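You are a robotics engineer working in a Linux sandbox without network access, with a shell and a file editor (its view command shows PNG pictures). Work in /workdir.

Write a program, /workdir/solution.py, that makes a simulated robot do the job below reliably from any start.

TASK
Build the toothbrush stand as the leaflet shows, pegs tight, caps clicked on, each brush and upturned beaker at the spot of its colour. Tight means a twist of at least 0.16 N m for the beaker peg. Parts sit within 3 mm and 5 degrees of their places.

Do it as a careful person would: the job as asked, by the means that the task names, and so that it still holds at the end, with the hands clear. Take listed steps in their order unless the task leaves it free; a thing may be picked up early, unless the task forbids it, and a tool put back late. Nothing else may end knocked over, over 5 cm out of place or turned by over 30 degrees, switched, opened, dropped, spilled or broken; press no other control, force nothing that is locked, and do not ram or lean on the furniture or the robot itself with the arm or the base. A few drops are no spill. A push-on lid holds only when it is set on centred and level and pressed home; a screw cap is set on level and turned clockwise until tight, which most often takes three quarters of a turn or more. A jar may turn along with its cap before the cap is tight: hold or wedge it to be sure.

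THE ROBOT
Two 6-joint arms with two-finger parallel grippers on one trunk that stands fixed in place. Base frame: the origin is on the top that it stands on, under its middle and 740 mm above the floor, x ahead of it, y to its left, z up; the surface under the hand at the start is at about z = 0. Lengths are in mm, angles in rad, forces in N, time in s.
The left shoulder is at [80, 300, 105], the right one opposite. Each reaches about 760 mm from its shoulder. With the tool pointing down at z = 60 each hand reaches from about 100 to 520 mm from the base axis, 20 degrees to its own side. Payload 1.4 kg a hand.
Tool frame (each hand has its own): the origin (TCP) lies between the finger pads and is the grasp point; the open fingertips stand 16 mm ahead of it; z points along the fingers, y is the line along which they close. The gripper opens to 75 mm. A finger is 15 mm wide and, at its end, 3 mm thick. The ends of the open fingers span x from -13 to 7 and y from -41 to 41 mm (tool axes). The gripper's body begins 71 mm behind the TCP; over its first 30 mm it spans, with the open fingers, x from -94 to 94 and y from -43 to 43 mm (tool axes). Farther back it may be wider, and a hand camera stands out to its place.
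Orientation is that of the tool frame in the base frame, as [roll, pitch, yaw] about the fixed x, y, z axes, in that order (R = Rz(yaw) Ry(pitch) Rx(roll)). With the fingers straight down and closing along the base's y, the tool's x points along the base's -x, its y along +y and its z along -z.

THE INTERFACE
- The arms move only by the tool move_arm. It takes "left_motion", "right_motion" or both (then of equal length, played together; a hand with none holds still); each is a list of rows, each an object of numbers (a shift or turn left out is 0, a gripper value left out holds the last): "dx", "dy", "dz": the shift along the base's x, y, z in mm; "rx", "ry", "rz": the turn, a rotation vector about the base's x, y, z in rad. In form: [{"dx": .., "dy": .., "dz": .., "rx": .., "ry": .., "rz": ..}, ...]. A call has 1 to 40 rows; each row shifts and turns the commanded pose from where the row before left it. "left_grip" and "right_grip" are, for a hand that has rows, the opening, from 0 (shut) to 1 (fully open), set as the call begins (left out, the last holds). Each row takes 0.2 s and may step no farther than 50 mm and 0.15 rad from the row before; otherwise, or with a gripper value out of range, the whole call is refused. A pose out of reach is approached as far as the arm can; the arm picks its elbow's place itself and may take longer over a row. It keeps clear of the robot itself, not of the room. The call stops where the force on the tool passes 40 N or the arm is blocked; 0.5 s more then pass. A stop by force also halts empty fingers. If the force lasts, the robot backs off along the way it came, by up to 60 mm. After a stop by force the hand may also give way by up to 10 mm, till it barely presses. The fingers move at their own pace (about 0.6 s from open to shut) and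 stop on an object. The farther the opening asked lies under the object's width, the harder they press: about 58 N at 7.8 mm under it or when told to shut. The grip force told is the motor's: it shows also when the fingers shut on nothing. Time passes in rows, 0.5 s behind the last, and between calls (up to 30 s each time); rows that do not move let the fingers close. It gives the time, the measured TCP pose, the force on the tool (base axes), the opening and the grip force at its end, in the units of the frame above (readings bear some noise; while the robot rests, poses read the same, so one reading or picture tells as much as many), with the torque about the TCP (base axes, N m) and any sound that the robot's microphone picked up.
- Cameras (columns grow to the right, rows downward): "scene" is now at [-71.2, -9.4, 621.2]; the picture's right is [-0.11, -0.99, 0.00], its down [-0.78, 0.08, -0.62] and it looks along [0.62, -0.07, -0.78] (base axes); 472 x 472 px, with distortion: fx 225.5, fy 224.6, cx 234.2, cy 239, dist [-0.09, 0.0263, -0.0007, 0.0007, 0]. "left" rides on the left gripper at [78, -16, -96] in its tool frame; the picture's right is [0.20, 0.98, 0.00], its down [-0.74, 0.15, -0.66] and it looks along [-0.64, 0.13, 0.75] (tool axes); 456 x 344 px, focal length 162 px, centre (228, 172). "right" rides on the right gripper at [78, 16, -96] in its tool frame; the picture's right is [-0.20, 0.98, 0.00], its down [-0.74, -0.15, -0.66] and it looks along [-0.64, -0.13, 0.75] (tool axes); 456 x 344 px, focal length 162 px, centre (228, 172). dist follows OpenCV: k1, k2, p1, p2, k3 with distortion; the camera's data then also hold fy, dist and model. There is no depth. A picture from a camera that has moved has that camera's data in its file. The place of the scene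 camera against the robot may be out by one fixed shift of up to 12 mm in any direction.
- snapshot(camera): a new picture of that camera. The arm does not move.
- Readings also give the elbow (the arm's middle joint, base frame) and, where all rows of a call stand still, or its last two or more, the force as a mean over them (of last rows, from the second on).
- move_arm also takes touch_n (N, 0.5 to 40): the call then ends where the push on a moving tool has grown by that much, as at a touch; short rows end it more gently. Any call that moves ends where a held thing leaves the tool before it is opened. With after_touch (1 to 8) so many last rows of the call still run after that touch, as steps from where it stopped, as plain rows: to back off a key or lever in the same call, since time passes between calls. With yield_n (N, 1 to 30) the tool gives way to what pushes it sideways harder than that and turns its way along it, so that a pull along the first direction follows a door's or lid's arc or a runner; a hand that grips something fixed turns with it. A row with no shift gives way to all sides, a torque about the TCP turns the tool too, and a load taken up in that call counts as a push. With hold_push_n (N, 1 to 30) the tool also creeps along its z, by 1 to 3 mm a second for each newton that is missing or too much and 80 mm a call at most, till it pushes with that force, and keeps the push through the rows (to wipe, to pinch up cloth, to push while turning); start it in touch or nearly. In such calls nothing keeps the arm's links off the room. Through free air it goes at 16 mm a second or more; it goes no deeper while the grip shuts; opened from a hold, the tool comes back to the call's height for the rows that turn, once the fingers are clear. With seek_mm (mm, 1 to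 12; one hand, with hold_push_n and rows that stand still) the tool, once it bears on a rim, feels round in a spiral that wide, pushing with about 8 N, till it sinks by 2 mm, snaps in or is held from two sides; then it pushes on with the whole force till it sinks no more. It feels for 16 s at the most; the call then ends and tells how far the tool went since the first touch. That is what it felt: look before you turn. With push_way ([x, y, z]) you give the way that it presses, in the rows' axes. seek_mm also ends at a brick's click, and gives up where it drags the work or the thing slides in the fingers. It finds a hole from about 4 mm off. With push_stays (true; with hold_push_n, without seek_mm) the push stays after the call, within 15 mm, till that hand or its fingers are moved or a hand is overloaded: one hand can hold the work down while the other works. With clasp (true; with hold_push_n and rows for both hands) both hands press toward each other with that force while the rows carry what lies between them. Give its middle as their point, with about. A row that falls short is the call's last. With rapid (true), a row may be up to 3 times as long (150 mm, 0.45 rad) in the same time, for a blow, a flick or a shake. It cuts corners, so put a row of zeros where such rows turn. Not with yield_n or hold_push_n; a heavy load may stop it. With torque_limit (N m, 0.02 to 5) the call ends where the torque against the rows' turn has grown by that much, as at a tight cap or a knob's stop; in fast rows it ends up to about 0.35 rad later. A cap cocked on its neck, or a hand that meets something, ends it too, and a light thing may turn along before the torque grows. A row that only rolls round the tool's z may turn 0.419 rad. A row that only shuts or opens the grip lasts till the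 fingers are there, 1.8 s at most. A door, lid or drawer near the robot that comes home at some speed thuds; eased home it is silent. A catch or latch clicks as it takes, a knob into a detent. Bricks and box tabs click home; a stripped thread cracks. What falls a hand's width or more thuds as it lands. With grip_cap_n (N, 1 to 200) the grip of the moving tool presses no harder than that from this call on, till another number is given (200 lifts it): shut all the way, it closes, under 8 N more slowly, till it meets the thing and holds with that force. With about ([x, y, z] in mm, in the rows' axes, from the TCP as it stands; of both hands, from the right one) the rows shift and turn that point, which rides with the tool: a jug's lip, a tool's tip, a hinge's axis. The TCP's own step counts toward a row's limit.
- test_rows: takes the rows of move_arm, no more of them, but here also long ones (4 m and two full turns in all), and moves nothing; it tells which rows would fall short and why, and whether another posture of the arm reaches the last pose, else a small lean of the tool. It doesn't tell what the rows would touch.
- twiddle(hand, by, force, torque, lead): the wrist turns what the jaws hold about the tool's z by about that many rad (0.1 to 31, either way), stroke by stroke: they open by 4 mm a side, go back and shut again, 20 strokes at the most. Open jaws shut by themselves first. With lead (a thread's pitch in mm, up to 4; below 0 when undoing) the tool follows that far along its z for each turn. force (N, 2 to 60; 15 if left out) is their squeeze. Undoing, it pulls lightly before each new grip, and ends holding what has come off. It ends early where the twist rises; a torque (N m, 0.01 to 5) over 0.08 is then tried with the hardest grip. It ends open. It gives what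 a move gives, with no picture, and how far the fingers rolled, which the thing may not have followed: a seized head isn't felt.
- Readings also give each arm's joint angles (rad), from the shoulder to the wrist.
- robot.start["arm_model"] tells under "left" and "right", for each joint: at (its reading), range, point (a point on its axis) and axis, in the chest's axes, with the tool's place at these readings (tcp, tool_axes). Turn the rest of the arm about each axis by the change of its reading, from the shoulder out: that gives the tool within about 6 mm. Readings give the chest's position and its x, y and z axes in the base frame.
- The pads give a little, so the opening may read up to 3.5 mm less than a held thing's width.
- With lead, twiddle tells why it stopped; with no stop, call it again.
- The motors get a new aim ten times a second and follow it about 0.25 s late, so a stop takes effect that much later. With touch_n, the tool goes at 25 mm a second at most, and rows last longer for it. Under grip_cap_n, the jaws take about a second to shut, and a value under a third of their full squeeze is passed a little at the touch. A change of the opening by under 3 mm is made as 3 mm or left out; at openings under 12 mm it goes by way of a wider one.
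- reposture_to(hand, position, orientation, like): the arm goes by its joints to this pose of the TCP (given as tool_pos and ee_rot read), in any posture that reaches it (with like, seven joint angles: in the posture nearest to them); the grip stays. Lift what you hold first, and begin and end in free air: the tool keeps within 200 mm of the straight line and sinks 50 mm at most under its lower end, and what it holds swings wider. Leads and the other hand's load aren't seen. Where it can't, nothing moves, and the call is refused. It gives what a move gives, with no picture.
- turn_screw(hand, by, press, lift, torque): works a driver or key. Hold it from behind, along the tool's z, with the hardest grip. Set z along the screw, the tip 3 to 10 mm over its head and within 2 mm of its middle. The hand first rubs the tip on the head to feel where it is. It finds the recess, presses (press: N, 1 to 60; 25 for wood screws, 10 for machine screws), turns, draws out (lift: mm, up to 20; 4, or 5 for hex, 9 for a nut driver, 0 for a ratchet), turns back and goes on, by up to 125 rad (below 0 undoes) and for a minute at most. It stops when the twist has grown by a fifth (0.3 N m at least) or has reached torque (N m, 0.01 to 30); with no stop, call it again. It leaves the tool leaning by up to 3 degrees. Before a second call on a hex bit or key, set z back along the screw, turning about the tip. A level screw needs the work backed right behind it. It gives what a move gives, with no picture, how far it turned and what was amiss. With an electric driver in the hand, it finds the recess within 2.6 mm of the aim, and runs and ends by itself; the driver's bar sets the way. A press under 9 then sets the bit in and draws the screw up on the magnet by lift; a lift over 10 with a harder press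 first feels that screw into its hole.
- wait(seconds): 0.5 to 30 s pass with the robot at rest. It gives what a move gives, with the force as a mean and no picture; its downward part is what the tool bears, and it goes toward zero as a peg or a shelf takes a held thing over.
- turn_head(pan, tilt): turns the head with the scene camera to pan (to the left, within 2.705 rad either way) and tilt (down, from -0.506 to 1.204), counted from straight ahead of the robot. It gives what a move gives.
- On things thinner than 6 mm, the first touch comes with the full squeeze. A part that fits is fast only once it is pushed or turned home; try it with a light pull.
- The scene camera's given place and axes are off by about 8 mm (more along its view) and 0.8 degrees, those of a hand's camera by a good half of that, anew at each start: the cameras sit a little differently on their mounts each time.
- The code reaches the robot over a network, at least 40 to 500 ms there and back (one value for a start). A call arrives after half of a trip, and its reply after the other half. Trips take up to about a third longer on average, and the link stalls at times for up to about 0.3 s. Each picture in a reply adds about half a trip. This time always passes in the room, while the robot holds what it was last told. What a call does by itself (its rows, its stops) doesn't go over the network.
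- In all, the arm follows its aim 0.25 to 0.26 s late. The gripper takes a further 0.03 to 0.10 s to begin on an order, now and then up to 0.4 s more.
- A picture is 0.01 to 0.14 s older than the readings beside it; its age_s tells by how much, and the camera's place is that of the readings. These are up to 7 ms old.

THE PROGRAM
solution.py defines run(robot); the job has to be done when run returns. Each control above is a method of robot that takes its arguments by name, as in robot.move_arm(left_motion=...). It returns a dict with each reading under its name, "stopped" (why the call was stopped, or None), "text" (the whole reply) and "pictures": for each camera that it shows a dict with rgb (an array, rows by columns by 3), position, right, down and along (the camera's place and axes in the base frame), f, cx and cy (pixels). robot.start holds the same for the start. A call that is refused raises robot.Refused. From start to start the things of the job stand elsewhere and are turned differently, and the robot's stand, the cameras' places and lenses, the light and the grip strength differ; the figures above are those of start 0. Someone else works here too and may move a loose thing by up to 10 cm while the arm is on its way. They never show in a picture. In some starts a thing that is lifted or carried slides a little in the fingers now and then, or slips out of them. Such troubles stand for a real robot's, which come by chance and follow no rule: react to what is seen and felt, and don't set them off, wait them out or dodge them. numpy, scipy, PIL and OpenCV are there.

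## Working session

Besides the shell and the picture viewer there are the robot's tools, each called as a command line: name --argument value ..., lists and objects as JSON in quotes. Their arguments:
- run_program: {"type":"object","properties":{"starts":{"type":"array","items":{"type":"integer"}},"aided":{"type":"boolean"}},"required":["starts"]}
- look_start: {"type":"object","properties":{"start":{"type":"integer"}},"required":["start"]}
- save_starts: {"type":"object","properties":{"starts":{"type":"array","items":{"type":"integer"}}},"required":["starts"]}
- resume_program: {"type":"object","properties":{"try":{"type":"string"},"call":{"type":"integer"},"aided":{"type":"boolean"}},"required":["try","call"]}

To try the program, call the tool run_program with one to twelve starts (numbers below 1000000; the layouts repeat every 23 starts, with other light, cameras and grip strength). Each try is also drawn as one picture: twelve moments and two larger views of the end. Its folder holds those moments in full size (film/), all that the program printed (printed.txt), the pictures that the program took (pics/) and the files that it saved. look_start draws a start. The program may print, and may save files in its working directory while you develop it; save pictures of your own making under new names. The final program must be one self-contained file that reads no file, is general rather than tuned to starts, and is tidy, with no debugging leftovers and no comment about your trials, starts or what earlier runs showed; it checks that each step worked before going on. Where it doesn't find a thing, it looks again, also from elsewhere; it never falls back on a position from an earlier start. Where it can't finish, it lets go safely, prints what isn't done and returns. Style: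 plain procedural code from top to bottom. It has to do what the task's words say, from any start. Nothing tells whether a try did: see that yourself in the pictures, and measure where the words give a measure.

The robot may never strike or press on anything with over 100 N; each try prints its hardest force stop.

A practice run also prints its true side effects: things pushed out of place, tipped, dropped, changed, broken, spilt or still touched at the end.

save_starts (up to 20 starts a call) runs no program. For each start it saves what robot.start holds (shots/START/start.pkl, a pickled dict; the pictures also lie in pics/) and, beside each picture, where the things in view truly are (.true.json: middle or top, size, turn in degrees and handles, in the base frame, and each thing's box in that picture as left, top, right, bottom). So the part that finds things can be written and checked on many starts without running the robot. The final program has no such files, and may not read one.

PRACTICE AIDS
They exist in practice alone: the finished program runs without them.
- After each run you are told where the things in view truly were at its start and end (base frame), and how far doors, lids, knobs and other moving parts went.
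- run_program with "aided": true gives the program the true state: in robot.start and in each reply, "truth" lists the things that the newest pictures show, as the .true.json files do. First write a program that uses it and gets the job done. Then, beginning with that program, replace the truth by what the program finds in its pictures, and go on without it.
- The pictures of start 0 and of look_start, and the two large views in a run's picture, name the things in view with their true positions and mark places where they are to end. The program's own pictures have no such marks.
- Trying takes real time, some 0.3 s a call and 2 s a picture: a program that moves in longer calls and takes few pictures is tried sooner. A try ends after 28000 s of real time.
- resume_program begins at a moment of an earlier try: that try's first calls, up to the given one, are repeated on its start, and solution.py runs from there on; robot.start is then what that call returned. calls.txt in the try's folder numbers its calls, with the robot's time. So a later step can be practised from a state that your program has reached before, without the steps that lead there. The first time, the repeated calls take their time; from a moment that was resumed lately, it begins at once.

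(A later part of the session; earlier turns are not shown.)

```bash
cd /workdir; cat > dev/cp.py <<'EOF'
from h import *
def getcp(f):
    S=load();import __main__
    st,rng=pickle.load(open(f,'rb'))
    S.world.__dict__.update(st);S.RANDOM.bit_generator.state=rng
    for t in S.world.things:
        t.kind=S.KINDS[t.name];t.solids,t.points=t.kind.solids,t.kind.points
    return S
def listing(S):
    for t in S.world.things:
        print(t.name,t.paint,None if t.pose is None else (S.middle_of(t).round(),t.pose[:3,2].round(2),round(float(np.degrees(np.arctan2(t.pose[1,0],t.pose[0,0]))))),'placed' if t.place is not None else '')
if __name__=='__main__':
    listing(getcp(sys.argv[1]))
EOF
cd dev; grep -n "class Bag" -A8 ../src/a_geometry.py; python cp.py ../runs/032_start103/cp_0317.pkl; python cp.py ../runs/032_start107/cp_0256.pkl; sed -n 1,16p ../runs/032_start103/log.txt; sed -n 1,19p ../runs/032_start107/log.txt
```

```text
foot cream (array([255., -62.,  11.]), array([ 0., -0.,  1.]), -90) 
leaflet paper (array([617., -15., 133.]), array([-0., -0.,  1.]), -92) 
rack wood (array([ 364., -377.,   25.]), array([0.  , 0.01, 1.  ]), -91) 
holder wood (array([377., 212.,  10.]), array([-0., -0.,  1.]), -90) 
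post wood (array([256.,  24.,  61.]), array([ 0., -0.,  1.]), -90) placed
post wood (array([ 255., -148.,   61.]), array([0., 0., 1.]), -179) placed
brush red (array([ 363., -358.,   94.]), array([ 0.01, -0.  ,  1.  ]), -90) 
brush yellow (array([ 360., -440.,   94.]), array([-0.03, -0.04,  1.  ]), -92) 
brush pink (array([ 364., -318.,   94.]), array([ 0., -0.,  1.]), -90) 
brush dark (array([ 363., -398.,   94.]), array([ 0.01, -0.  ,  1.  ]), -90) 
bridge wood (array([256., -62., 107.]), array([-0.01,  0.  ,  1.  ]), -90) placed
dish white (array([255., -63.,  24.]), array([-0., -0.,  1.]), 90) placed
beaker green (array([ 285., -521.,   41.]), array([0., 0., 1.]), 1) 
beaker orange (array([ 191., -319.,   41.]), array([0., 0., 1.]), 151) 
peg white (array([256.,  83.,  68.]), array([ 0., -0.,  1.]), 60) placed
peg white (array([708., 474.,  16.]), array([-0.32, -0.95,  0.05]), -108) 
cap dark (array([256.,  24., 122.]), array([ 0., -0.,  1.]), -90) placed
cap dark (array([ 255., -148.,  122.]), array([0., 0., 1.]), 165) placed
foot cream (array([214., 197.,  11.]), array([-0., -0.,  1.]), -135) 
leaflet paper (array([558., -17., 132.]), array([-0., -0.,  1.]), -136) 
rack wood (array([  68., -103.,   25.]), array([-0.,  0.,  1.]), -135) 
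holder wood (array([495., 305.,  10.]), array([0., 0., 1.]), -135) 
post wood (array([275., 258.,  61.]), array([ 0., -0.,  1.]), -45) placed
post wood (array([153., 137.,  61.]), array([-0., -0.,  1.]), -135) placed
brush red (array([ 81., -89.,  94.]), array([0., 0., 1.]), -135) 
brush yellow (array([  24., -145.,   94.]), array([ 0., -0.,  1.]), -136) 
brush pink (array([110., -61.,  94.]), array([0.01, 0.  , 1.  ]), -136) 
brush dark (array([  53., -117.,   94.]), array([-0.,  0.,  1.]), -135) 
bridge wood (array([215., 197., 107.]), array([-0.,  0.,  1.]), -135) placed
dish white (array([214., 198.,  25.]), array([ 0., -0.,  1.]), -135) placed
beaker green (array([-151.,   20.,   41.]), array([-0.,  0.,  1.]), -65) 
beaker orange (array([-52., 101.,  41.]), array([0., 0., 1.]), 106) 
peg white (array([ 177., -567.,   16.]), array([ 0.7 , -0.71,  0.05]), -46) 
peg white (array([318., 299.,  68.]), array([-0., -0.,  1.]), -75) placed
cap dark (array([276., 257., 122.]), array([ 0.01, -0.01,  1.  ]), 150) placed
cap dark (array([153., 136., 122.]), array([-0., -0.,  1.]), -60) placed
#0  look scene foot9/0 leaf8/4 rack8/5 hold8/0 brid9/1 dish9/5 beak9/0 beak9/1 peg9/0 cap10/0 cap10/0
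#3  look scene foot9/0 leaf8/1 rack8/1 hold8/0 brid9/0 dish9/0 beak9/0 beak9/1 peg9/0 peg6/1 cap10/0 cap10/0
back 556.0097551012112
#6  look scene foot9/0 leaf8/1 rack8/0 hold8/0 brid9/0 dish9/0 beak9/0 beak9/1 peg9/0 cap10/0 cap10/0
#8  look left foot9/1 leaf9/2 post10/1 dish8/2 cap10/0
#10  look left foot8/0 leaf10/0 hold8/1 post10/0 post10/0 dish10/0 peg10/1
#12  look left foot10/1 hold7/0 post9/0 post9/0 dish9/0 peg8/0 cap10/0 cap10/0
#14  look left foot9/1 hold9/0 post10/1 dish10/0
#15  look scene foot9/1 leaf8/1 rack8/0 brid9/0 dish9/0 beak9/0 beak9/1 peg9/0 cap10/0 cap10/0
#18  look right foot10/2 leaf10/2 post9/0 brid9/1 dish9/1 cap8/0
#20  look right foot9/1 rack8/1 brus9/0 brus9/3 brus8/0 brus9/0 brid9/1 beak8/1 cap10/0
#22  look right foot8/2 brid10/0 cap10/0
#24  look right foot9/2 leaf10/1 hold8/0 post10/0 dish10/1 cap8/0 cap10/0
#25  look scene foot9/0 leaf8/1 hold8/0 post10/0 post9/0 brid9/0 dish9/0 beak9/1 peg8/0 cap10/0 cap10/0
== checkpoint 25 t=58 cpu=11
#26  look scene foot9/0 leaf8/1 hold8/0 post10/0 post9/0 brid9/0 dish9/0 beak9/1 peg9/0 cap10/0 cap10/0
#0  look scene foot9/2 leaf10/1 rack8/2 brid9/1 dish8/0 beak10/1 beak8/1 peg6/0
#3  look scene foot9/1 leaf10/1 rack7/1 hold7/2 brid9/0 dish8/0 beak9/0 beak9/2
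back 548.513098745108
#6  look scene foot9/1 leaf10/1 rack8/0 hold8/0 brid9/0 dish8/0 beak9/0 beak9/1 peg7/1
#8  look left foot9/2 hold8/1 brid9/2 dish9/2 peg7/1 cap10/0 cap10/0
#10  look left foot9/1 hold7/0 brid10/0 dish8/0 peg!6/1 cap10/0 cap10/0
#12  look left foot8/1 hold8/0 brid9/1 dish9/0 peg6/0 cap10/0 cap10/0
#13  look scene foot9/1 leaf10/1 rack8/0 hold7/1 brid9/1 dish8/0 beak10/0 beak9/2 cap!7/0
#16    shifted dish [ 3.54 -3.03  0.71 -0.   -0.01  0.04]
  look right foot8/1 dish8/1 beak10/0
#18    shifted bridge [-1.22 -0.18  1.49 -0.01  0.02 -0.  ]
  look right foot8/2 leaf10/1 brid9/1 dish9/2
#20  look right foot9/1 hold!5/1 dish8/0 beak10/1 cap9/0 cap8/0
#22  look right foot9/2 rack!5/3 brus9/0 brus9/0 brus9/1 brus9/0 brid10/2 beak10/1 cap8/0
#23  look scene foot9/1 leaf8/2 rack8/0 hold9/0 brus6/1 brus6/1 brus7/1 brus!4/1 brid9/1 dish8/1 beak10/0 beak9/1 peg8/0 cap!7/0
#26  look left foot9/1 leaf10/0 hold7/1 post10/0 post9/0 dish9/2 peg8/2 cap10/0 cap9/0
#27  look scene foot9/1 leaf10/0 rack8/0 hold7/0 post9/0 post8/0 brus6/1 brus6/0 brus8/1 brus!4/0 brid9/1 dish8/0 beak10/0 beak8/1 peg7/0 cap!7/0
== checkpoint 27 t=77 cpu=20
#28  look scene foot9/1 leaf10/0 rack8/0 hold8/0 post9/0 post8/0 brus6/0 brus6/0 brus6/1 brus!4/0 brid9/0 dish8/0 beak9/0 beak8/1 peg8/0 cap!7/0
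```

```bash
cd /workdir; sed -n 1,45p runs/032_start101/log.txt; ls runs/032_start101 | head -50; cd dev; python st.py 032_start103 3 crop=0,0,472,472 cols=1; cp ../v/st.png ../v/a.png;  python st.py 032_start101 3 6 crop=0,0,472,472 cols=2; cp ../v/st.png ../v/b.png
```

```text
#0  look scene foot9/2 leaf9/2 rack8/3 hold7/1 dish8/0 beak9/1 peg6/0
#3  look scene foot9/3 leaf9/1 rack8/1 hold7/0 brid10/0 dish8/0 beak9/2 peg6/0
back 536.3177376984639
#6  look scene foot9/2 leaf9/1 rack8/1 hold7/1 brid10/0 dish8/0 beak9/3 peg6/0 peg7/1
#8  look left foot9/2 leaf10/0 brid9/2 dish9/1 peg!5/1
#10  look left foot9/3 leaf10/0 brid10/1 dish9/0
#12  look left foot9/0 leaf10/0 hold!1/1 brid9/0 dish9/0 peg!5/2
#13  look scene foot9/3 leaf9/1 rack8/1 hold!4/0 brid10/1 dish8/0 beak9/3 beak9/0 peg6/0
#16  look right foot8/1 leaf10/0 hold!4/4 brid8/2 dish7/1 beak9/1
#18  look right foot8/1 rack!5/3 hold!3/3 brus9/1 brus8/1 brus8/0 brid9/0 dish8/2
#20    shifted dish [-0.84 -1.36  0.91 -0.    0.02 -0.01]
  look right foot8/1 dish8/1 beak9/1
#22  look right foot9/2 leaf10/0 hold!3/1 brid9/1 dish8/1
#23  look scene foot9/2 leaf9/1 rack9/1 hold!1/0 brus6/2 brus8/2 brus!5/1 brid8/0 beak9/3 beak!4/0 peg6/0 peg8/0
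#25  look right foot8/1 leaf10/1 rack!6/3 hold!4/5 brus9/1 brid9/0 dish8/0
#26  look scene foot9/2 leaf8/2 rack9/0 hold6/1 brus8/1 brus8/2 brus6/1 brid10/1 dish8/1 beak9/3 beak!5/0 peg6/0 peg8/0
#28  look right foot8/1 leaf10/0 rack!5/2 hold!0/2 brus9/1 brus8/0 brid9/0 dish8/0 beak8/2
#29  look scene foot9/2 leaf9/1 rack8/0 hold7/1 brus7/1 brus8/1 brus!5/0 brid10/1 dish8/0 beak9/3 beak!4/0 peg!5/0 peg7/0
#31  look right foot9/0 leaf10/0 hold!0/3 brus8/0 brid8/0
#32  look scene foot9/2 leaf9/1 rack9/0 hold8/1 brus7/1 brus8/1 brus!5/0 brid10/1 dish8/0 beak9/3 beak!5/0 peg6/0 peg7/0
#34  look right foot9/1 leaf10/0 hold!2/1 brus8/1 brid8/1 dish9/0
#35  look scene foot9/2 leaf10/1 rack9/0 hold7/1 brus8/0 brus8/1 brus!5/0 brid10/1 dish8/0 beak9/3 beak!5/0 peg6/0 peg8/0
#37  look right foot8/1 leaf10/1 rack!5/2 hold!2/4 brus10/0 brus9/0 brid9/0
#38  look scene foot9/2 leaf10/1 rack9/0 hold8/0 brus7/0 brus7/0 brus!5/0 brid10/1 dish8/0 beak9/3 beak!4/0 peg6/0 peg7/0
#40  look right foot8/1 leaf10/0 rack7/2 hold!1/2 brus7/2 brus6/2 brus7/0 brid9/0 dish8/0 beak!5/0
#41  look scene foot9/2 leaf10/1 rack9/0 hold8/0 brus7/0 brus7/0 brus!5/0 brid9/0 dish8/0 beak9/3 beak!4/0 peg7/0 peg7/0
#43  look right foot8/1 leaf10/0 rack!5/1 hold!1/3 brus8/2 brus8/0 brus9/0 brus8/1 brid8/0 dish8/0 beak9/1
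#44  look scene foot9/2 leaf9/1 rack9/0 hold7/0 brus8/1 brus7/1 brus7/0 brus7/0 brid9/1 dish8/0 beak10/3 beak!5/0 peg6/0 peg6/0
#46  look right foot9/1 leaf10/0 hold8/3 brus7/1 brid10/1 dish9/0
#47  look scene foot9/2 leaf9/1 rack8/0 hold6/1 brus7/1 brus7/1 brid9/1 dish8/0 beak9/3 beak!4/1 peg6/0 peg6/0
#49  look right foot8/1 leaf10/0 rack6/1 hold!0/4 brus9/0 brus8/0 brid9/1 beak9/1
#50  look scene foot9/2 leaf9/1 rack9/0 hold6/1 brus7/0 brus7/0 brus8/0 brus!5/0 brid9/0 dish8/0 beak9/3 beak!4/0 peg7/0 peg7/0
#52  look right foot8/1 leaf9/1 rack!5/2 hold!1/4 brus8/0 brid9/0 dish8/0 beak9/1
#53  look scene foot9/2 leaf10/1 rack9/0 hold8/0 brus8/0 brus8/0 brus7/1 brus!5/0 brid9/1 dish8/0 beak9/3 beak!5/0 peg6/0 peg7/0
#55  look right foot9/1 leaf10/0 hold!2/4 brid8/0
#56  look scene foot9/2 leaf10/1 rack9/0 hold8/1 brus8/0 brus7/0 brus9/0 brus!5/0 brid9/0 dish8/0 beak9/3 beak!5/0 peg6/0 peg6/0
#58  look right foot9/1 leaf9/0 rack!3/1 hold!1/2 brus9/0 brid8/0
#59  look scene foot9/2 leaf9/1 rack9/0 hold8/1 brus8/1 brus8/0 brus9/0 brus!5/0 brid9/1 dish8/0 beak9/3 beak!4/0 peg6/0 peg6/0
#61  look right foot7/1 leaf8/1 rack6/2 hold!0/2 brus7/2 brus8/0 brid9/0 dish8/0
#62  look scene foot9/2 leaf10/1 rack9/0 hold6/0 brus8/0 brus6/0 brus7/0 brus!5/0 brid9/0 dish8/0 beak9/3 beak!5/0 peg!5/0 peg6/0
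#64moved foot [209. 203.  11.] [210. 205.  11.]
  look right foot9/4 leaf10/1 rack9/2 hold7/1 brid9/1 dish8/2
#65  look scene foot9/4 leaf9/1 rack9/0 hold6/1 brus8/0 brus6/0 brus7/0 brus!5/0 brid9/1 dish8/0 beak9/3 beak!4/0 peg6/0 peg6/0
#67  look right foot8/0 leaf9/0 hold!1/2 brid9/1
#68  look scene foot9/3 leaf10/0 rack9/1 hold7/1 brus7/0 brus6/0 brus6/0 brus!5/0 brid9/0 dish8/0 beak9/3 beak!5/1 peg6/0 peg7/0
calls.txt
film
film.png
glides.txt
log.txt
pics
printed.txt
solution.py
st_0003.pkl
st_0006.pkl
st_0008.pkl
st_0010.pkl
st_0012.pkl
st_0013.pkl
st_0016.pkl
st_0018.pkl
st_0020.pkl
st_0022.pkl
st_0023.pkl
st_0025.pkl
st_0026.pkl
st_0028.pkl
st_0029.pkl
st_0031.pkl
st_0032.pkl
st_0034.pkl
st_0035.pkl
st_0037.pkl
st_0038.pkl
st_0040.pkl
st_0043.pkl
st_0046.pkl
st_0049.pkl
st_0052.pkl
st_0055.pkl
st_0058.pkl
st_0061.pkl
st_0064.pkl
st_0067.pkl
st_0070.pkl
  look scene foot9/0 leaf8/1 rack8/1 hold8/0 brid9/0 dish9/0 beak9/0 beak9/1 peg9/0 cap10/0 cap10/0
  look scene foot9/3 leaf9/1 rack8/1 hold7/0 brid10/1 dish8/0 beak9/2 peg6/0
  look scene foot9/2 leaf9/1 rack8/1 hold7/1 brid10/0 dish8/0 beak9/3 peg6/0 peg7/0
```

View /workdir/v/a.png

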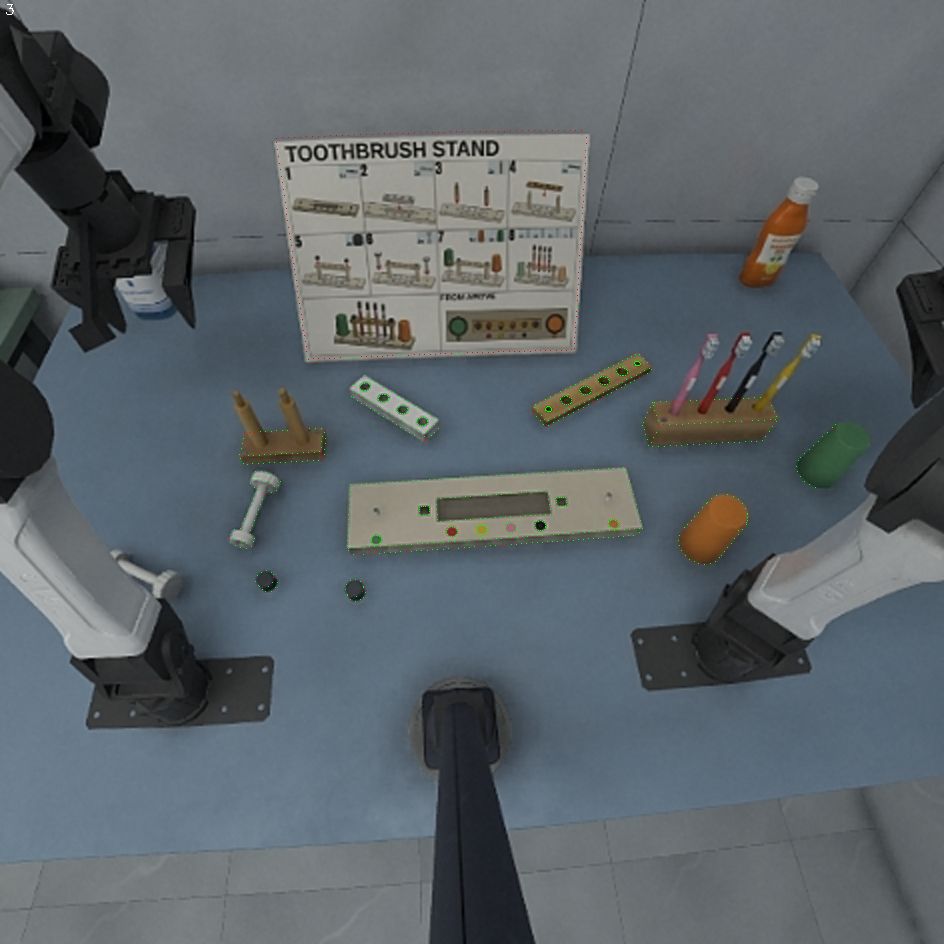

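View /workdir/v/b.png

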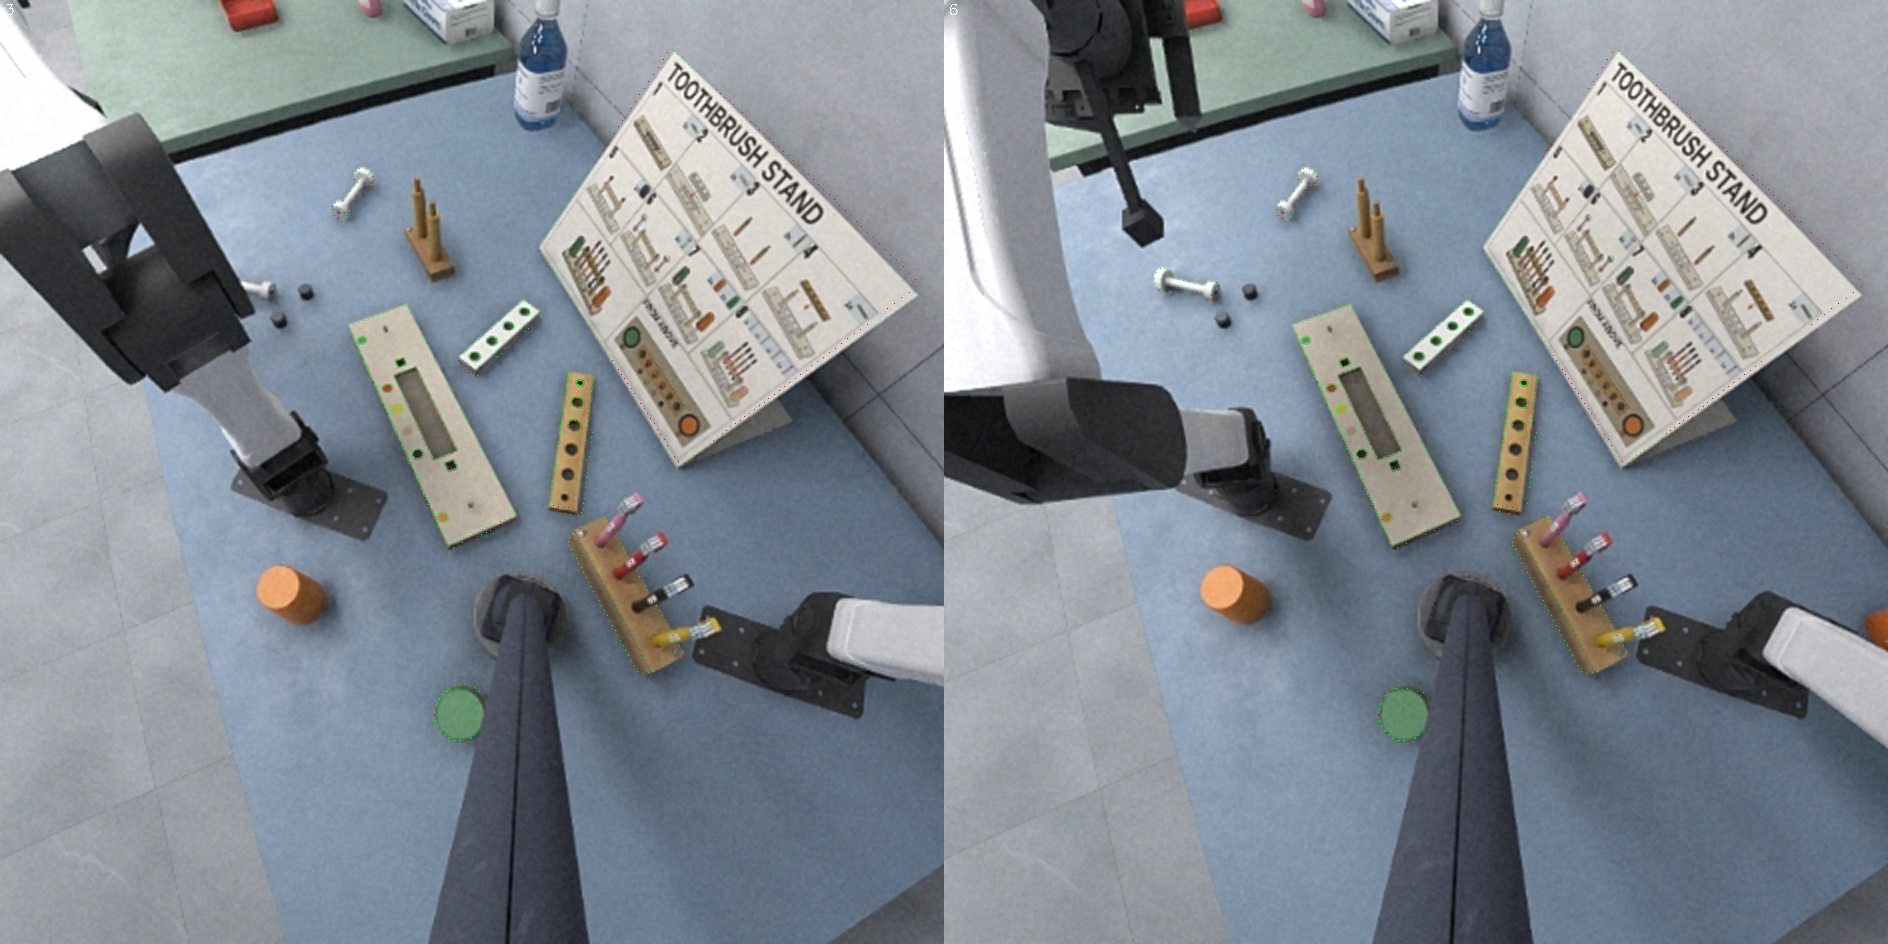

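```bash
cd /workdir; sed -n 141,236p runs/032_start103/log.txt | cut -c1-220; cat src/h_move.py
```

```text
== checkpoint 171 t=301 cpu=32
#172  look scene foot9/0 leaf9/2 rack10/0 hold9/0 post7/0 post10/0 brus10/0 brus10/2 brus8/1 brus10/0 brid9/0 dish9/0 beak9/1 peg7/0 cap10/0 cap10/0
move cap dark left tilt 0 cost 7.4 [256.  23. 113.] t=301
#176  look left foot7/1 hold10/0 peg9/2 cap10/1
#178  look left foot6/4 peg9/1 cap9/2
    reach [-0.5  0.6 -0.5]
    gap 19.9 60.0
#182  look left foot7/2 hold10/1 peg10/1 cap10/1
    held [-0.726  0.167  0.585 -0.001 -0.004  0.   ] 19.9
#184  look left foot7/1 leaf10/0 hold9/0 post9/0 post9/0 brid9/2 dish9/0 peg6/2 cap10/0
    held [-0.993  0.191  0.866 -0.001 -0.004  0.   ] 19.9
#186  look left foot7/1 leaf10/0 hold8/0 post10/0 post8/0 brid9/2 dish9/0 peg!5/1 cap10/0
    held [-1.025  0.191  0.961  0.    -0.004  0.   ] 19.9
    peck [-0.3  1.2  6.3 -3.6  0.4  3.2] [-2.  1.  1.] t=329
    rub [-1.1  0.9  5.2  1.4  3.2 -1.3] [ 1. -2.  3.] t=331
    click [ 0.2  0.1 -2.3 -7.  -3.6 -1.5] [0. 1. 4.] t=333
    click [ -0.7  -1.9  -3.1 -10.7  -3.8  -1. ] [-2.  1.  9.] t=334
      #191 move_arm None ['heard: snap']
    click [ -1.4  -2.7  -4.7 -10.8  -3.7  -0.8] [-3.  2. 14.] t=336
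clicked True -3.2
== checkpoint 195 t=342 cpu=36
#196  look scene foot9/0 leaf9/1 rack10/0 hold9/0 post7/0 post9/0 brus10/0 brus9/2 brus8/1 brus9/0 brid9/0 dish9/0 beak9/0 beak9/1 peg7/0 cap10/0 cap10/0
move peg white left tilt 68 cost 15.2 [390.  70.   0.] t=342
#199  look left foot7/3 hold9/1 peg8/1
#201  look left foot8/1 hold9/0 peg9/1
    reach [ 0.1 -0.6 -0.6]
    gap 34.7 59.7
#205  look left foot7/1 hold9/1 peg9/1
    held [ 0.075  0.1   -0.206  0.002 -0.005 -0.009] 34.7
#207  look left foot8/2 leaf9/1 post9/0 brus8/1 brid9/2 dish9/1 peg8/2
    held [-0.044  0.087 -0.326  0.    -0.    -0.01 ] 34.7
    down [ 2.2 -1.3 -0.7  0.7 -1.8 -0.2] [0. 1. 3.] t=381
#213  look left foot10/1 leaf9/1 post6/0 post9/0 brus9/0 brid!6/0 dish7/1 peg8/1 cap8/2
== checkpoint 213 t=385 cpu=54
#214  look scene foot9/0 leaf8/2 rack10/0 hold8/0 post7/0 post!8/0 brus10/0 brus9/2 brus7/0 brus9/0 brid9/0 dish9/0 beak9/0 beak9/1 peg8/0 cap9/0 cap10/0
move peg white left tilt 0 cost 8.5 [256.  83.  20.] t=385
#217  look left foot7/2 leaf10/1 hold8/0 post9/1 post10/1 brid9/2 dish9/1 peg8/1
#219  look left foot8/2 leaf9/0 hold!5/0 post9/0 post10/0 dish9/1 peg8/0
    reach [-0.7  2.5 -1.3]
    gap 34.4 59.5
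#223  look left foot8/1 leaf10/0 hold!5/0 post9/0 post8/0 brid9/1 dish9/0 peg9/2
    held [-0.662  0.122 -1.278 -0.021 -0.002  0.001] 34.4
#225  look left foot10/0 leaf10/0 hold8/1 brid8/1 peg8/0 cap8/1
    held [-0.626  0.128 -1.278 -0.023 -0.003  0.001] 34.4
#227  look left foot10/1 leaf10/0 hold8/0 brid8/1 peg8/0 cap7/1
    held [-0.557  0.132 -1.303 -0.023 -0.003  0.001] 34.4
    peck [-0.1  0.8  3.5  8.  -4.2 -0.9] [-0. -1.  4.] t=414
    turn 2.03 twist 0.03 gap 34.4 [-0.8 -0.1  0.7] [ 3. -3.  6.] t=421
    turn 3.92 twist 0.03 gap 34.4 [-0.9 -0.2  0.3] [ 2. -2.  4.] t=425
#235  look left foot10/0 leaf9/0 hold8/0 brid7/1 peg6/3 cap8/2
    turn 1.89 twist 0.04 gap 34.4 [-0.5 -0.7  0.3] [-2.  3.  5.] t=441
    turn 3.92 twist 0.05 gap 34.4 [-0.2  0.8 -0.2] [ 2. -3.  4.] t=445
      #241 move_arm None ['heard: pop']
    turn 1.89 twist 0.08 gap 34.4 [ 0.  -0.7  1.2] [-2.  2.  6.] t=460
    turn 3.92 twist 0.08 gap 34.7 [-1.2 -0.4  0.6] [ 2. -2.  6.] t=464
    turn 1.89 twist 0.07 gap 34.4 [-0.3 -0.3  1.2] [-2.  2.  5.] t=479
    turn 3.92 twist 0.06 gap 34.4 [-0.9 -0.3  0.8] [ 2. -1.  5.] t=483
    turn 1.89 twist 0.08 gap 34.7 [-1.  -0.5  0.7] [-3.  2.  6.] t=498
    turn 3.92 twist 0.04 gap 34.7 [0.8 0.9 0.2] [ 3. -2.  5.] t=502
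    turn 1.89 twist 0.08 gap 34.2 [-0.2 -1.1  1.1] [-2.  2.  6.] t=516
    turn 3.92 twist 0.09 gap 34.2 [-0.9  0.3  0.5] [ 2. -3.  4.] t=520
    turn 1.89 twist 0.30 gap 34.2 [-3.   2.4 -4.8] [-2.  3.  1.] t=535
    turn -0.23 twist 0.61 gap 34.4 [ 0.5  2.4 -0.4] [-3.  2. 16.] t=543
== checkpoint 270 t=547 cpu=59
#271  look scene foot9/0 leaf9/2 rack10/0 hold!4/0 post!7/0 post!8/0 brus10/1 brus9/2 brus8/0 brus9/0 brid9/0 dish9/0 beak9/0 beak9/1 peg9/1 cap10/0 cap10/0
move cap dark right tilt 0 cost 7.6 [ 255. -148.  113.] t=547
#275  look right foot8/1 leaf10/0 rack10/1 hold9/0 post9/0 post10/0 brus9/0 brus9/2 brus9/0 brus9/1 brid9/1 dish10/1 beak9/0 peg8/1 cap6/0 cap10/0
#277  look right foot9/1 leaf10/0 rack10/0 hold8/0 post9/0 post9/0 brus9/0 brus8/1 brus9/0 brus9/0 brid9/1 dish9/0 beak9/0 peg7/0 cap6/0 cap10/1
    reach [1.5 3.9 0.2]
    reach [ 0.1 -1.8 -1.4]
    gap 19.9 60.5
    click [-0.6 -0.3 -0.5 -1.6  5.  -1.9] [-1. -1.  6.] t=568
    click [-0.5 -1.2 -0.6  3.6  2.3  2.9] [-2. -1. 10.] t=569
    click [ 0.2 -1.9 -1.   1.4  2.2  4.6] [ 1. -0. 19.] t=571
    click [-0.1 -1.8 -1.2  2.5  0.5  7.4] [-1. -1. 21.] t=572
      #286 move_arm None ['heard: snap']
    click [-1.2 -0.6 -2.7  4.   1.5 -0.6] [ 0. -0. 24.] t=574
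clicked True -1.6
== checkpoint 290 t=579 cpu=62
#291  look scene foot9/0 leaf9/1 rack10/0 hold9/0 post!7/0 post!8/0 brus10/0 brus10/2 brus8/0 brus10/0 brid9/0 dish9/0 beak9/1 peg7/0 cap9/1 cap10/0
move cap dark left tilt 0 cost 7.9 [256.  24. 113.] t=579
#295  look left foot10/0 leaf10/0 post8/0 brid9/0 beak10/0 peg!5/3 cap8/1
#297  look left foot9/0 leaf10/0 post10/0 brid9/1 peg!5/3 cap7/1
    reach [ 1.3  0.4 -2.7]
    reach [-0.2  0.7  0.7]
    gap 19.6 60.1
    click [  0.4  -0.1  -1.    2.7  11.4 -12.8] [ 0. -1.  7.] t=605
    click [ 0.7 -0.7 -1.7  3.5 15.7 -7.2] [ 1. -2. 14.] t=606
    click [-0.2  0.8 -2.1  4.9 14.  -2.2] [-1.  1. 18.] t=608
    click [ 0.1  0.3 -2.6  5.4 16.2 -3.8] [-1. -0. 23.] t=609
    click [-1.9  0.1 -4.2  2.7 18.5 -3.4] [ 1. -1. 27.] t=611
    click [-0.7 -1.  -7.8 -1.7 26.6  0.5] [ 0.  2. 31.] t=613
    click [-1.7  0.  -8.7 -2.2 28.6 -0.5] [-2.  1. 36.] t=614
clicked False -0.7
== checkpoint 312 t=620 cpu=63
#313  look scene foot9/0 leaf9/1 rack9/0 hold8/0 post8/0 post10/0 brus10/0 brus9/2 brus8/0 brus9/0 brid9/0 dish9/0 beak9/0 beak9/1 peg8/0 cap10/0 cap10/0


# ---------------------------------------------------------------- moving

class Setback(Exception):
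    """A step did not go as it should."""


class NoWay(Setback):
    """A posture cannot be reached; nothing has moved."""


def pose_in(reply, side):
    return pose_of(Rotation.from_euler("xyz", reply[side + "_ee_rot"]).as_matrix(), np.array(reply[side + "_tool_pos"]))


def note_joints(arm, reading):
    """The motors' readings run ahead of the links by the backlash, on the side that they pull to."""
    joints = reading - BACKLASH * np.clip(2 * (arm.aim - reading) / FRICTION, -1, 1)
    let_wander(arm, norm(joints - arm.joints))
    arm.joints = joints


def fell_short(reply):
    return bool(reply["stopped"]) or "out of reach" in reply["text"]


def note(arm, reply):
    arm.reply, arm.gap = reply, reply[arm.side + "_finger_gap"]
    tool = pose_in(reply, arm.side)
    if fell_short(reply):
        arm.command = tool
    arm.aim = solve(arm.shoulder, arm.command)
    note_joints(arm, solve(arm.shoulder, tool))
    arm.clicked |= "snap" in reply["text"] or "click" in reply["text"]
    for cap in named("cap") if "pop" in reply["text"] else []:
        cap.place = None


def check_grip(arm):
    """Notices when a held thing has left the fingers."""
    thing = arm.held
    if thing and arm.reply["stopped"]:
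        note(arm, world.robot.wait(seconds=1))
    if thing and arm.gap < arm.move.width - 6:
        arm.held = thing.holder = None
        lose(thing, tool_now(arm)[:3, 3])
        raise Setback("the %s slipped out of the fingers" % thing.name)


def take_command(arm):
    """Commands the arm outright to stay where it is, so that the pose that the rows start from is known again."""
    command = chain(arm.shoulder, np.clip(arm.joints + arm.lag.mean(0), LOWEST, HIGHEST))[6]
    try:
        reply = world.robot.reposture_to(hand=arm.side, position=command[:3, 3].tolist(), like=arm.reply[arm.side + "_joint angles"],
                                         orientation=Rotation.from_matrix(command[:3, :3]).as_euler("xyz").tolist())
        arm.command = command
    except world.robot.Refused:
        print("    reposture refused")  # dev
        reply = world.robot.wait(seconds=0.5)
    note(arm, reply)


def send(arm, aims, gap=None, **options):
    """Commands joint angles, one row each unless it is too long. True if the call ran to its end."""
    rows, last = [], arm.command
    for pose in chain(arm.shoulder, np.clip(aims, LOWEST - 0.058, HIGHEST + 0.058))[6]:
        way, turning = pose[:3, 3] - last[:3, 3], untwist(pose @ inv(last))[3:]
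        count = 1 + int(max(norm(way) / 49, norm(turning) / 0.148))
        step = np.r_[(way / count).round(1), (turning / count).round(4)]
        for _ in range(count):
            last = pose_of(twist(step)[:3, :3] @ last[:3, :3], last[:3, 3] + step[:3])
            rows.append((dict(zip(("dx", "dy", "dz", "rx", "ry", "rz"), step.tolist())), last))
    if gap is not None:
        options[arm.side + "_grip"] = float(np.clip(gap / FULL_GAP, 0, 1))
    for first in range(0, len(rows), 40):
        options[arm.side + "_motion"] = [row for row, _ in rows[first:first + 40]]
        arm.command = rows[first:first + 40][-1][1]
        reply = world.robot.move_arm(**options)
        note(arm, reply)
        if "out of reach" in reply["text"]:
            take_command(arm)
        check_grip(arm)
        if fell_short(reply):
            return False
    return True


def glide(arm, path, gap=None, free=True, **options):
    """Follows joint angles, each joint aimed ahead by what friction holds it back. In free air that lag is learnt."""
    start, aims, aim, anchor = arm.joints, [], arm.aim, arm.joints
    ways = np.zeros(6)
    for joints in path:
        moving = np.abs(joints - anchor) * LEVERS > np.where(np.sign(joints - anchor) == ways, 0, 0.6)
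        ways = np.where(moving, np.sign(joints - anchor), ways)
        anchor = np.where(moving, joints, anchor)
        aim = np.where(moving, joints + np.where(ways > 0, arm.lag[1], arm.lag[0]), aim)
        aims.append(aim)
    done = send(arm, aims + aims[-1:] * 2, gap, **options)
    if done and free:
        for side, way in enumerate((-1, 1)):
            slid = (ways == way) & (way * (arm.joints - start) > 0.004)
            lag = way * np.clip(way * (arm.aim - arm.joints), 0, 3 * FRICTION)
            arm.lag[side] += 0.4 * slid * (lag - arm.lag[side])
    print("      glide", ((arm.joints - path[-1]) * 1e3).round(1), ((arm.aim - arm.joints) * 1e3).round(1), ways, ((path[-1] - start) * 1e3).round(), weights(arm.joints).round(1), file=GLIDES)  # dev
    return done


def drive(arm, goal, gap=None):
    """Takes the arm round all known things to a posture."""
    way = route(arm, goal, arm.gap if gap is None else gap)
    if way is None:
        raise NoWay("no clear way for the %s arm" % arm.side)
    arm.parked = False
    legs = [a + (b - a) * np.sin(np.linspace(0, PI / 2, 4 + int(travel(a, b) / 45))[1:, None]) ** 2 for a, b in zip(way, way[1:])]
    if not glide(arm, np.concatenate(legs), gap):
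        raise Setback("the %s arm was stopped on its way" % arm.side)


def park(arm):
    if not arm.parked:
        drive(arm, arm.rest)
        arm.parked, arm.watching = True, False


def go(arm, goal, gap=None):
    """Drives to a posture once the other arm has made way."""
    if arm.watching:
        park(arm)
    park(other_arm(arm))
    drive(arm, goal, gap)


def reach(arm, tool):
    joints = joints_for(arm, tool)
    if np.isnan(joints).any():
        raise NoWay("out of the %s arm's reach" % arm.side)
    return joints


def between(start, goal, shares):
    """Poses on the straight way from one pose to another."""
    steps = np.array(shares)[:, None] * np.r_[goal[:3, 3] - start[:3, 3], untwist(goal @ inv(start))[3:]]
    return pose_of(twist(steps)[:, :3, :3] @ start[:3, :3], start[:3, 3] + steps[:, :3])


def slide(arm, goal, pace=6.0, gap=None, **options):
    """Moves the tool in a straight line, by about pace mm a row."""
    way = untwist(inv(tool_now(arm)) @ goal)
    count = 1 + int(max(norm(way[:3]), 150 * norm(way[3:])) / pace)
    return glide(arm, reach(arm, between(tool_now(arm), goal, np.arange(1, count + 1) / count)), gap, **options)


def back_off(arm, distance):
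    """Draws the tool back along itself, as far as the arm reaches."""
    path = joints_for(arm, tool_now(arm) @ shift(z=-np.linspace(0, distance, 2 + int(distance / 6))[1:]), 0.058, 0.4)
    if not np.isnan(path).all():
        glide(arm, path[~np.isnan(path[:, 0])])


def levers(arm, joints, point):
    """How a point that rides on the tool moves with each joint."""
    frames = true_frames(arm, joints)
    return np.array([np.cross(frames[k][:3, AXES[k]], point - frames[k][:3, 3]) for k in range(6)])


def swoop(arm, tool, point, beyond):
    """Comes down through a pose of the tool from just above it, with care for one point.

    Creeping joints stick and jump, so four of them get there first, all from one side, and only two do the descent.
    """
    joints, up = reach(arm, tool), np.zeros(6)
    up[2:4] = np.linalg.lstsq(levers(arm, joints, point)[2:4].T, [0, 0, 1], rcond=0.12)[0]
    aside = -0.01 * (up == 0)
    path = [joints + share * aside + height * up for share, height in ((1, 7), (1, 7), (0.5, 6))]
    glide(arm, path + [joints + height * up for height in np.linspace(5, -beyond, int(3 + beyond / 2))], free=False)


def rub(arm, path, point, force):
    """Follows joint angles while bearing down with a force at a point."""
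    glide(arm, [joints + levers(arm, joints, point) @ [0, 0, -force] / STIFFNESS for joints in path], free=False)


def press(arm, pose, force, rows=6):
    """Aims so that the held thing, once at a pose, bears there with a force. A tremor keeps the joints from sticking."""
    joints = reach(arm, pose @ inv(arm.held.pose))
    aim = joints + arm.lag.mean(0) + levers(arm, joints, pose[:3, 3]) @ force / STIFFNESS
    size = (arm.lag[1] - arm.lag[0]) / 2 + [1, 0.5, 0.5, 2, 2, 1] / LEVERS
    waves = np.sin(RANDOM.uniform(0, 2 * PI, 6) + np.arange(rows)[:, None] * RANDOM.uniform(1.3, 2.2, 6))
    send(arm, np.r_[aim + size * waves, [aim]])
```

```bash
cd /workdir; sed -n 118,141p runs/032_start103/log.txt | cut -c1-200; sed -n 234,244p runs/032_start103/calls.txt | cut -c1-260; grep -l "pop" runs/*/log.txt; grep -h -B3 "heard: pop" runs/0[23]*/log.txt | cut -c1-160 | head -40
```

```text
== checkpoint 142 t=254 cpu=27
#143  look scene foot9/0 leaf9/2 rack9/0 hold8/0 post!6/0 post!8/0 brid9/1 dish9/0 beak10/0 peg7/0 cap10/0 cap10/0
move cap dark right tilt 0 cost 7.4 [ 255. -148.  113.] t=254
#146  look right foot8/0 leaf10/0 hold9/1 post10/0 dish6/0 cap10/1 cap10/0
#148  look right foot7/1 leaf10/0 hold9/0 post10/0 cap10/1 cap10/1
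    reach [-2.4 -0.  -2.3]
    reach [1.8 0.4 3.7]
    reach [-1.7  0.8 -3. ]
    reach [1.4 0.7 2.2]
    gap 19.6 60.0
#158  look right foot7/1 leaf9/0 hold8/0 post10/0 dish!4/0 cap10/1 cap10/1
    held [ 1.007 -0.283  3.018 -0.001 -0.001 -0.   ] 19.6
#160  look right foot7/1 leaf10/0 rack9/0 hold9/1 post10/0 post9/0 brus9/0 brus8/2 brus7/0 brid9/1 dish10/0 beak9/1 peg!5/0 cap10/0
    held [ 1.064 -0.361  3.076 -0.003 -0.002 -0.   ] 19.6
#162  look right foot7/1 leaf10/0 rack9/0 hold9/0 post10/0 post8/0 brus8/1 brus8/0 brid9/1 dish9/0 beak9/0 peg6/0 cap10/0
    held [ 1.098 -0.385  3.073 -0.004 -0.001 -0.   ] 19.6
    peck [-1.   0.9  2.1  2.5 -3.1 -4.2] [1. 1. 1.] t=289
    click [-1.8 -0.2 -1.2  1.7  0.5 -6.7] [0. 1. 8.] t=291
    click [-1.6 -0.4 -1.5  0.3 -1.  -1.2] [ 1. -0. 13.] t=292
    click [-1.7 -1.3 -1.7  1.  -0.4  6.1] [ 1.  0. 18.] t=294
      #167 move_arm None ['heard: snap']
    click [-1.4 -1.6 -2.9  3.6 -3.3  5.8] [ 2.  1. 22.] t=295
clicked True -2.1
== checkpoint 171 t=301 cpu=32
234 433.0 s move_arm
235 433.1 s snapshot
236 434.8 s move_arm
237 436.6 s move_arm
238 441.0 s move_arm
239 445.0 s move_arm
240 446.0 s move_arm
241 453.4 s move_arm
242 455.2 s move_arm
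243 459.6 s move_arm
244 463.6 s move_arm
runs/026_start1/log.txt
runs/032_start103/log.txt
    held [ 0.505  0.328  0.325 -0.004  0.027  0.002] 10.5
    peck [-0.5  1.6 82.7  6.   3.3  1. ] [-2.  2.  2.] t=1230
    rub [-2.3  2.  81.4  2.3 -0.9 -4.1] [ 1. -1.  1.] t=1232
      #538 move_arm None ['heard: pop, pop']
--
#235  look left foot10/0 leaf9/0 hold8/0 brid7/1 peg6/3 cap8/2
    turn 1.89 twist 0.04 gap 34.4 [-0.5 -0.7  0.3] [-2.  3.  5.] t=441
    turn 3.92 twist 0.05 gap 34.4 [-0.2  0.8 -0.2] [ 2. -3.  4.] t=445
      #241 move_arm None ['heard: pop']
```

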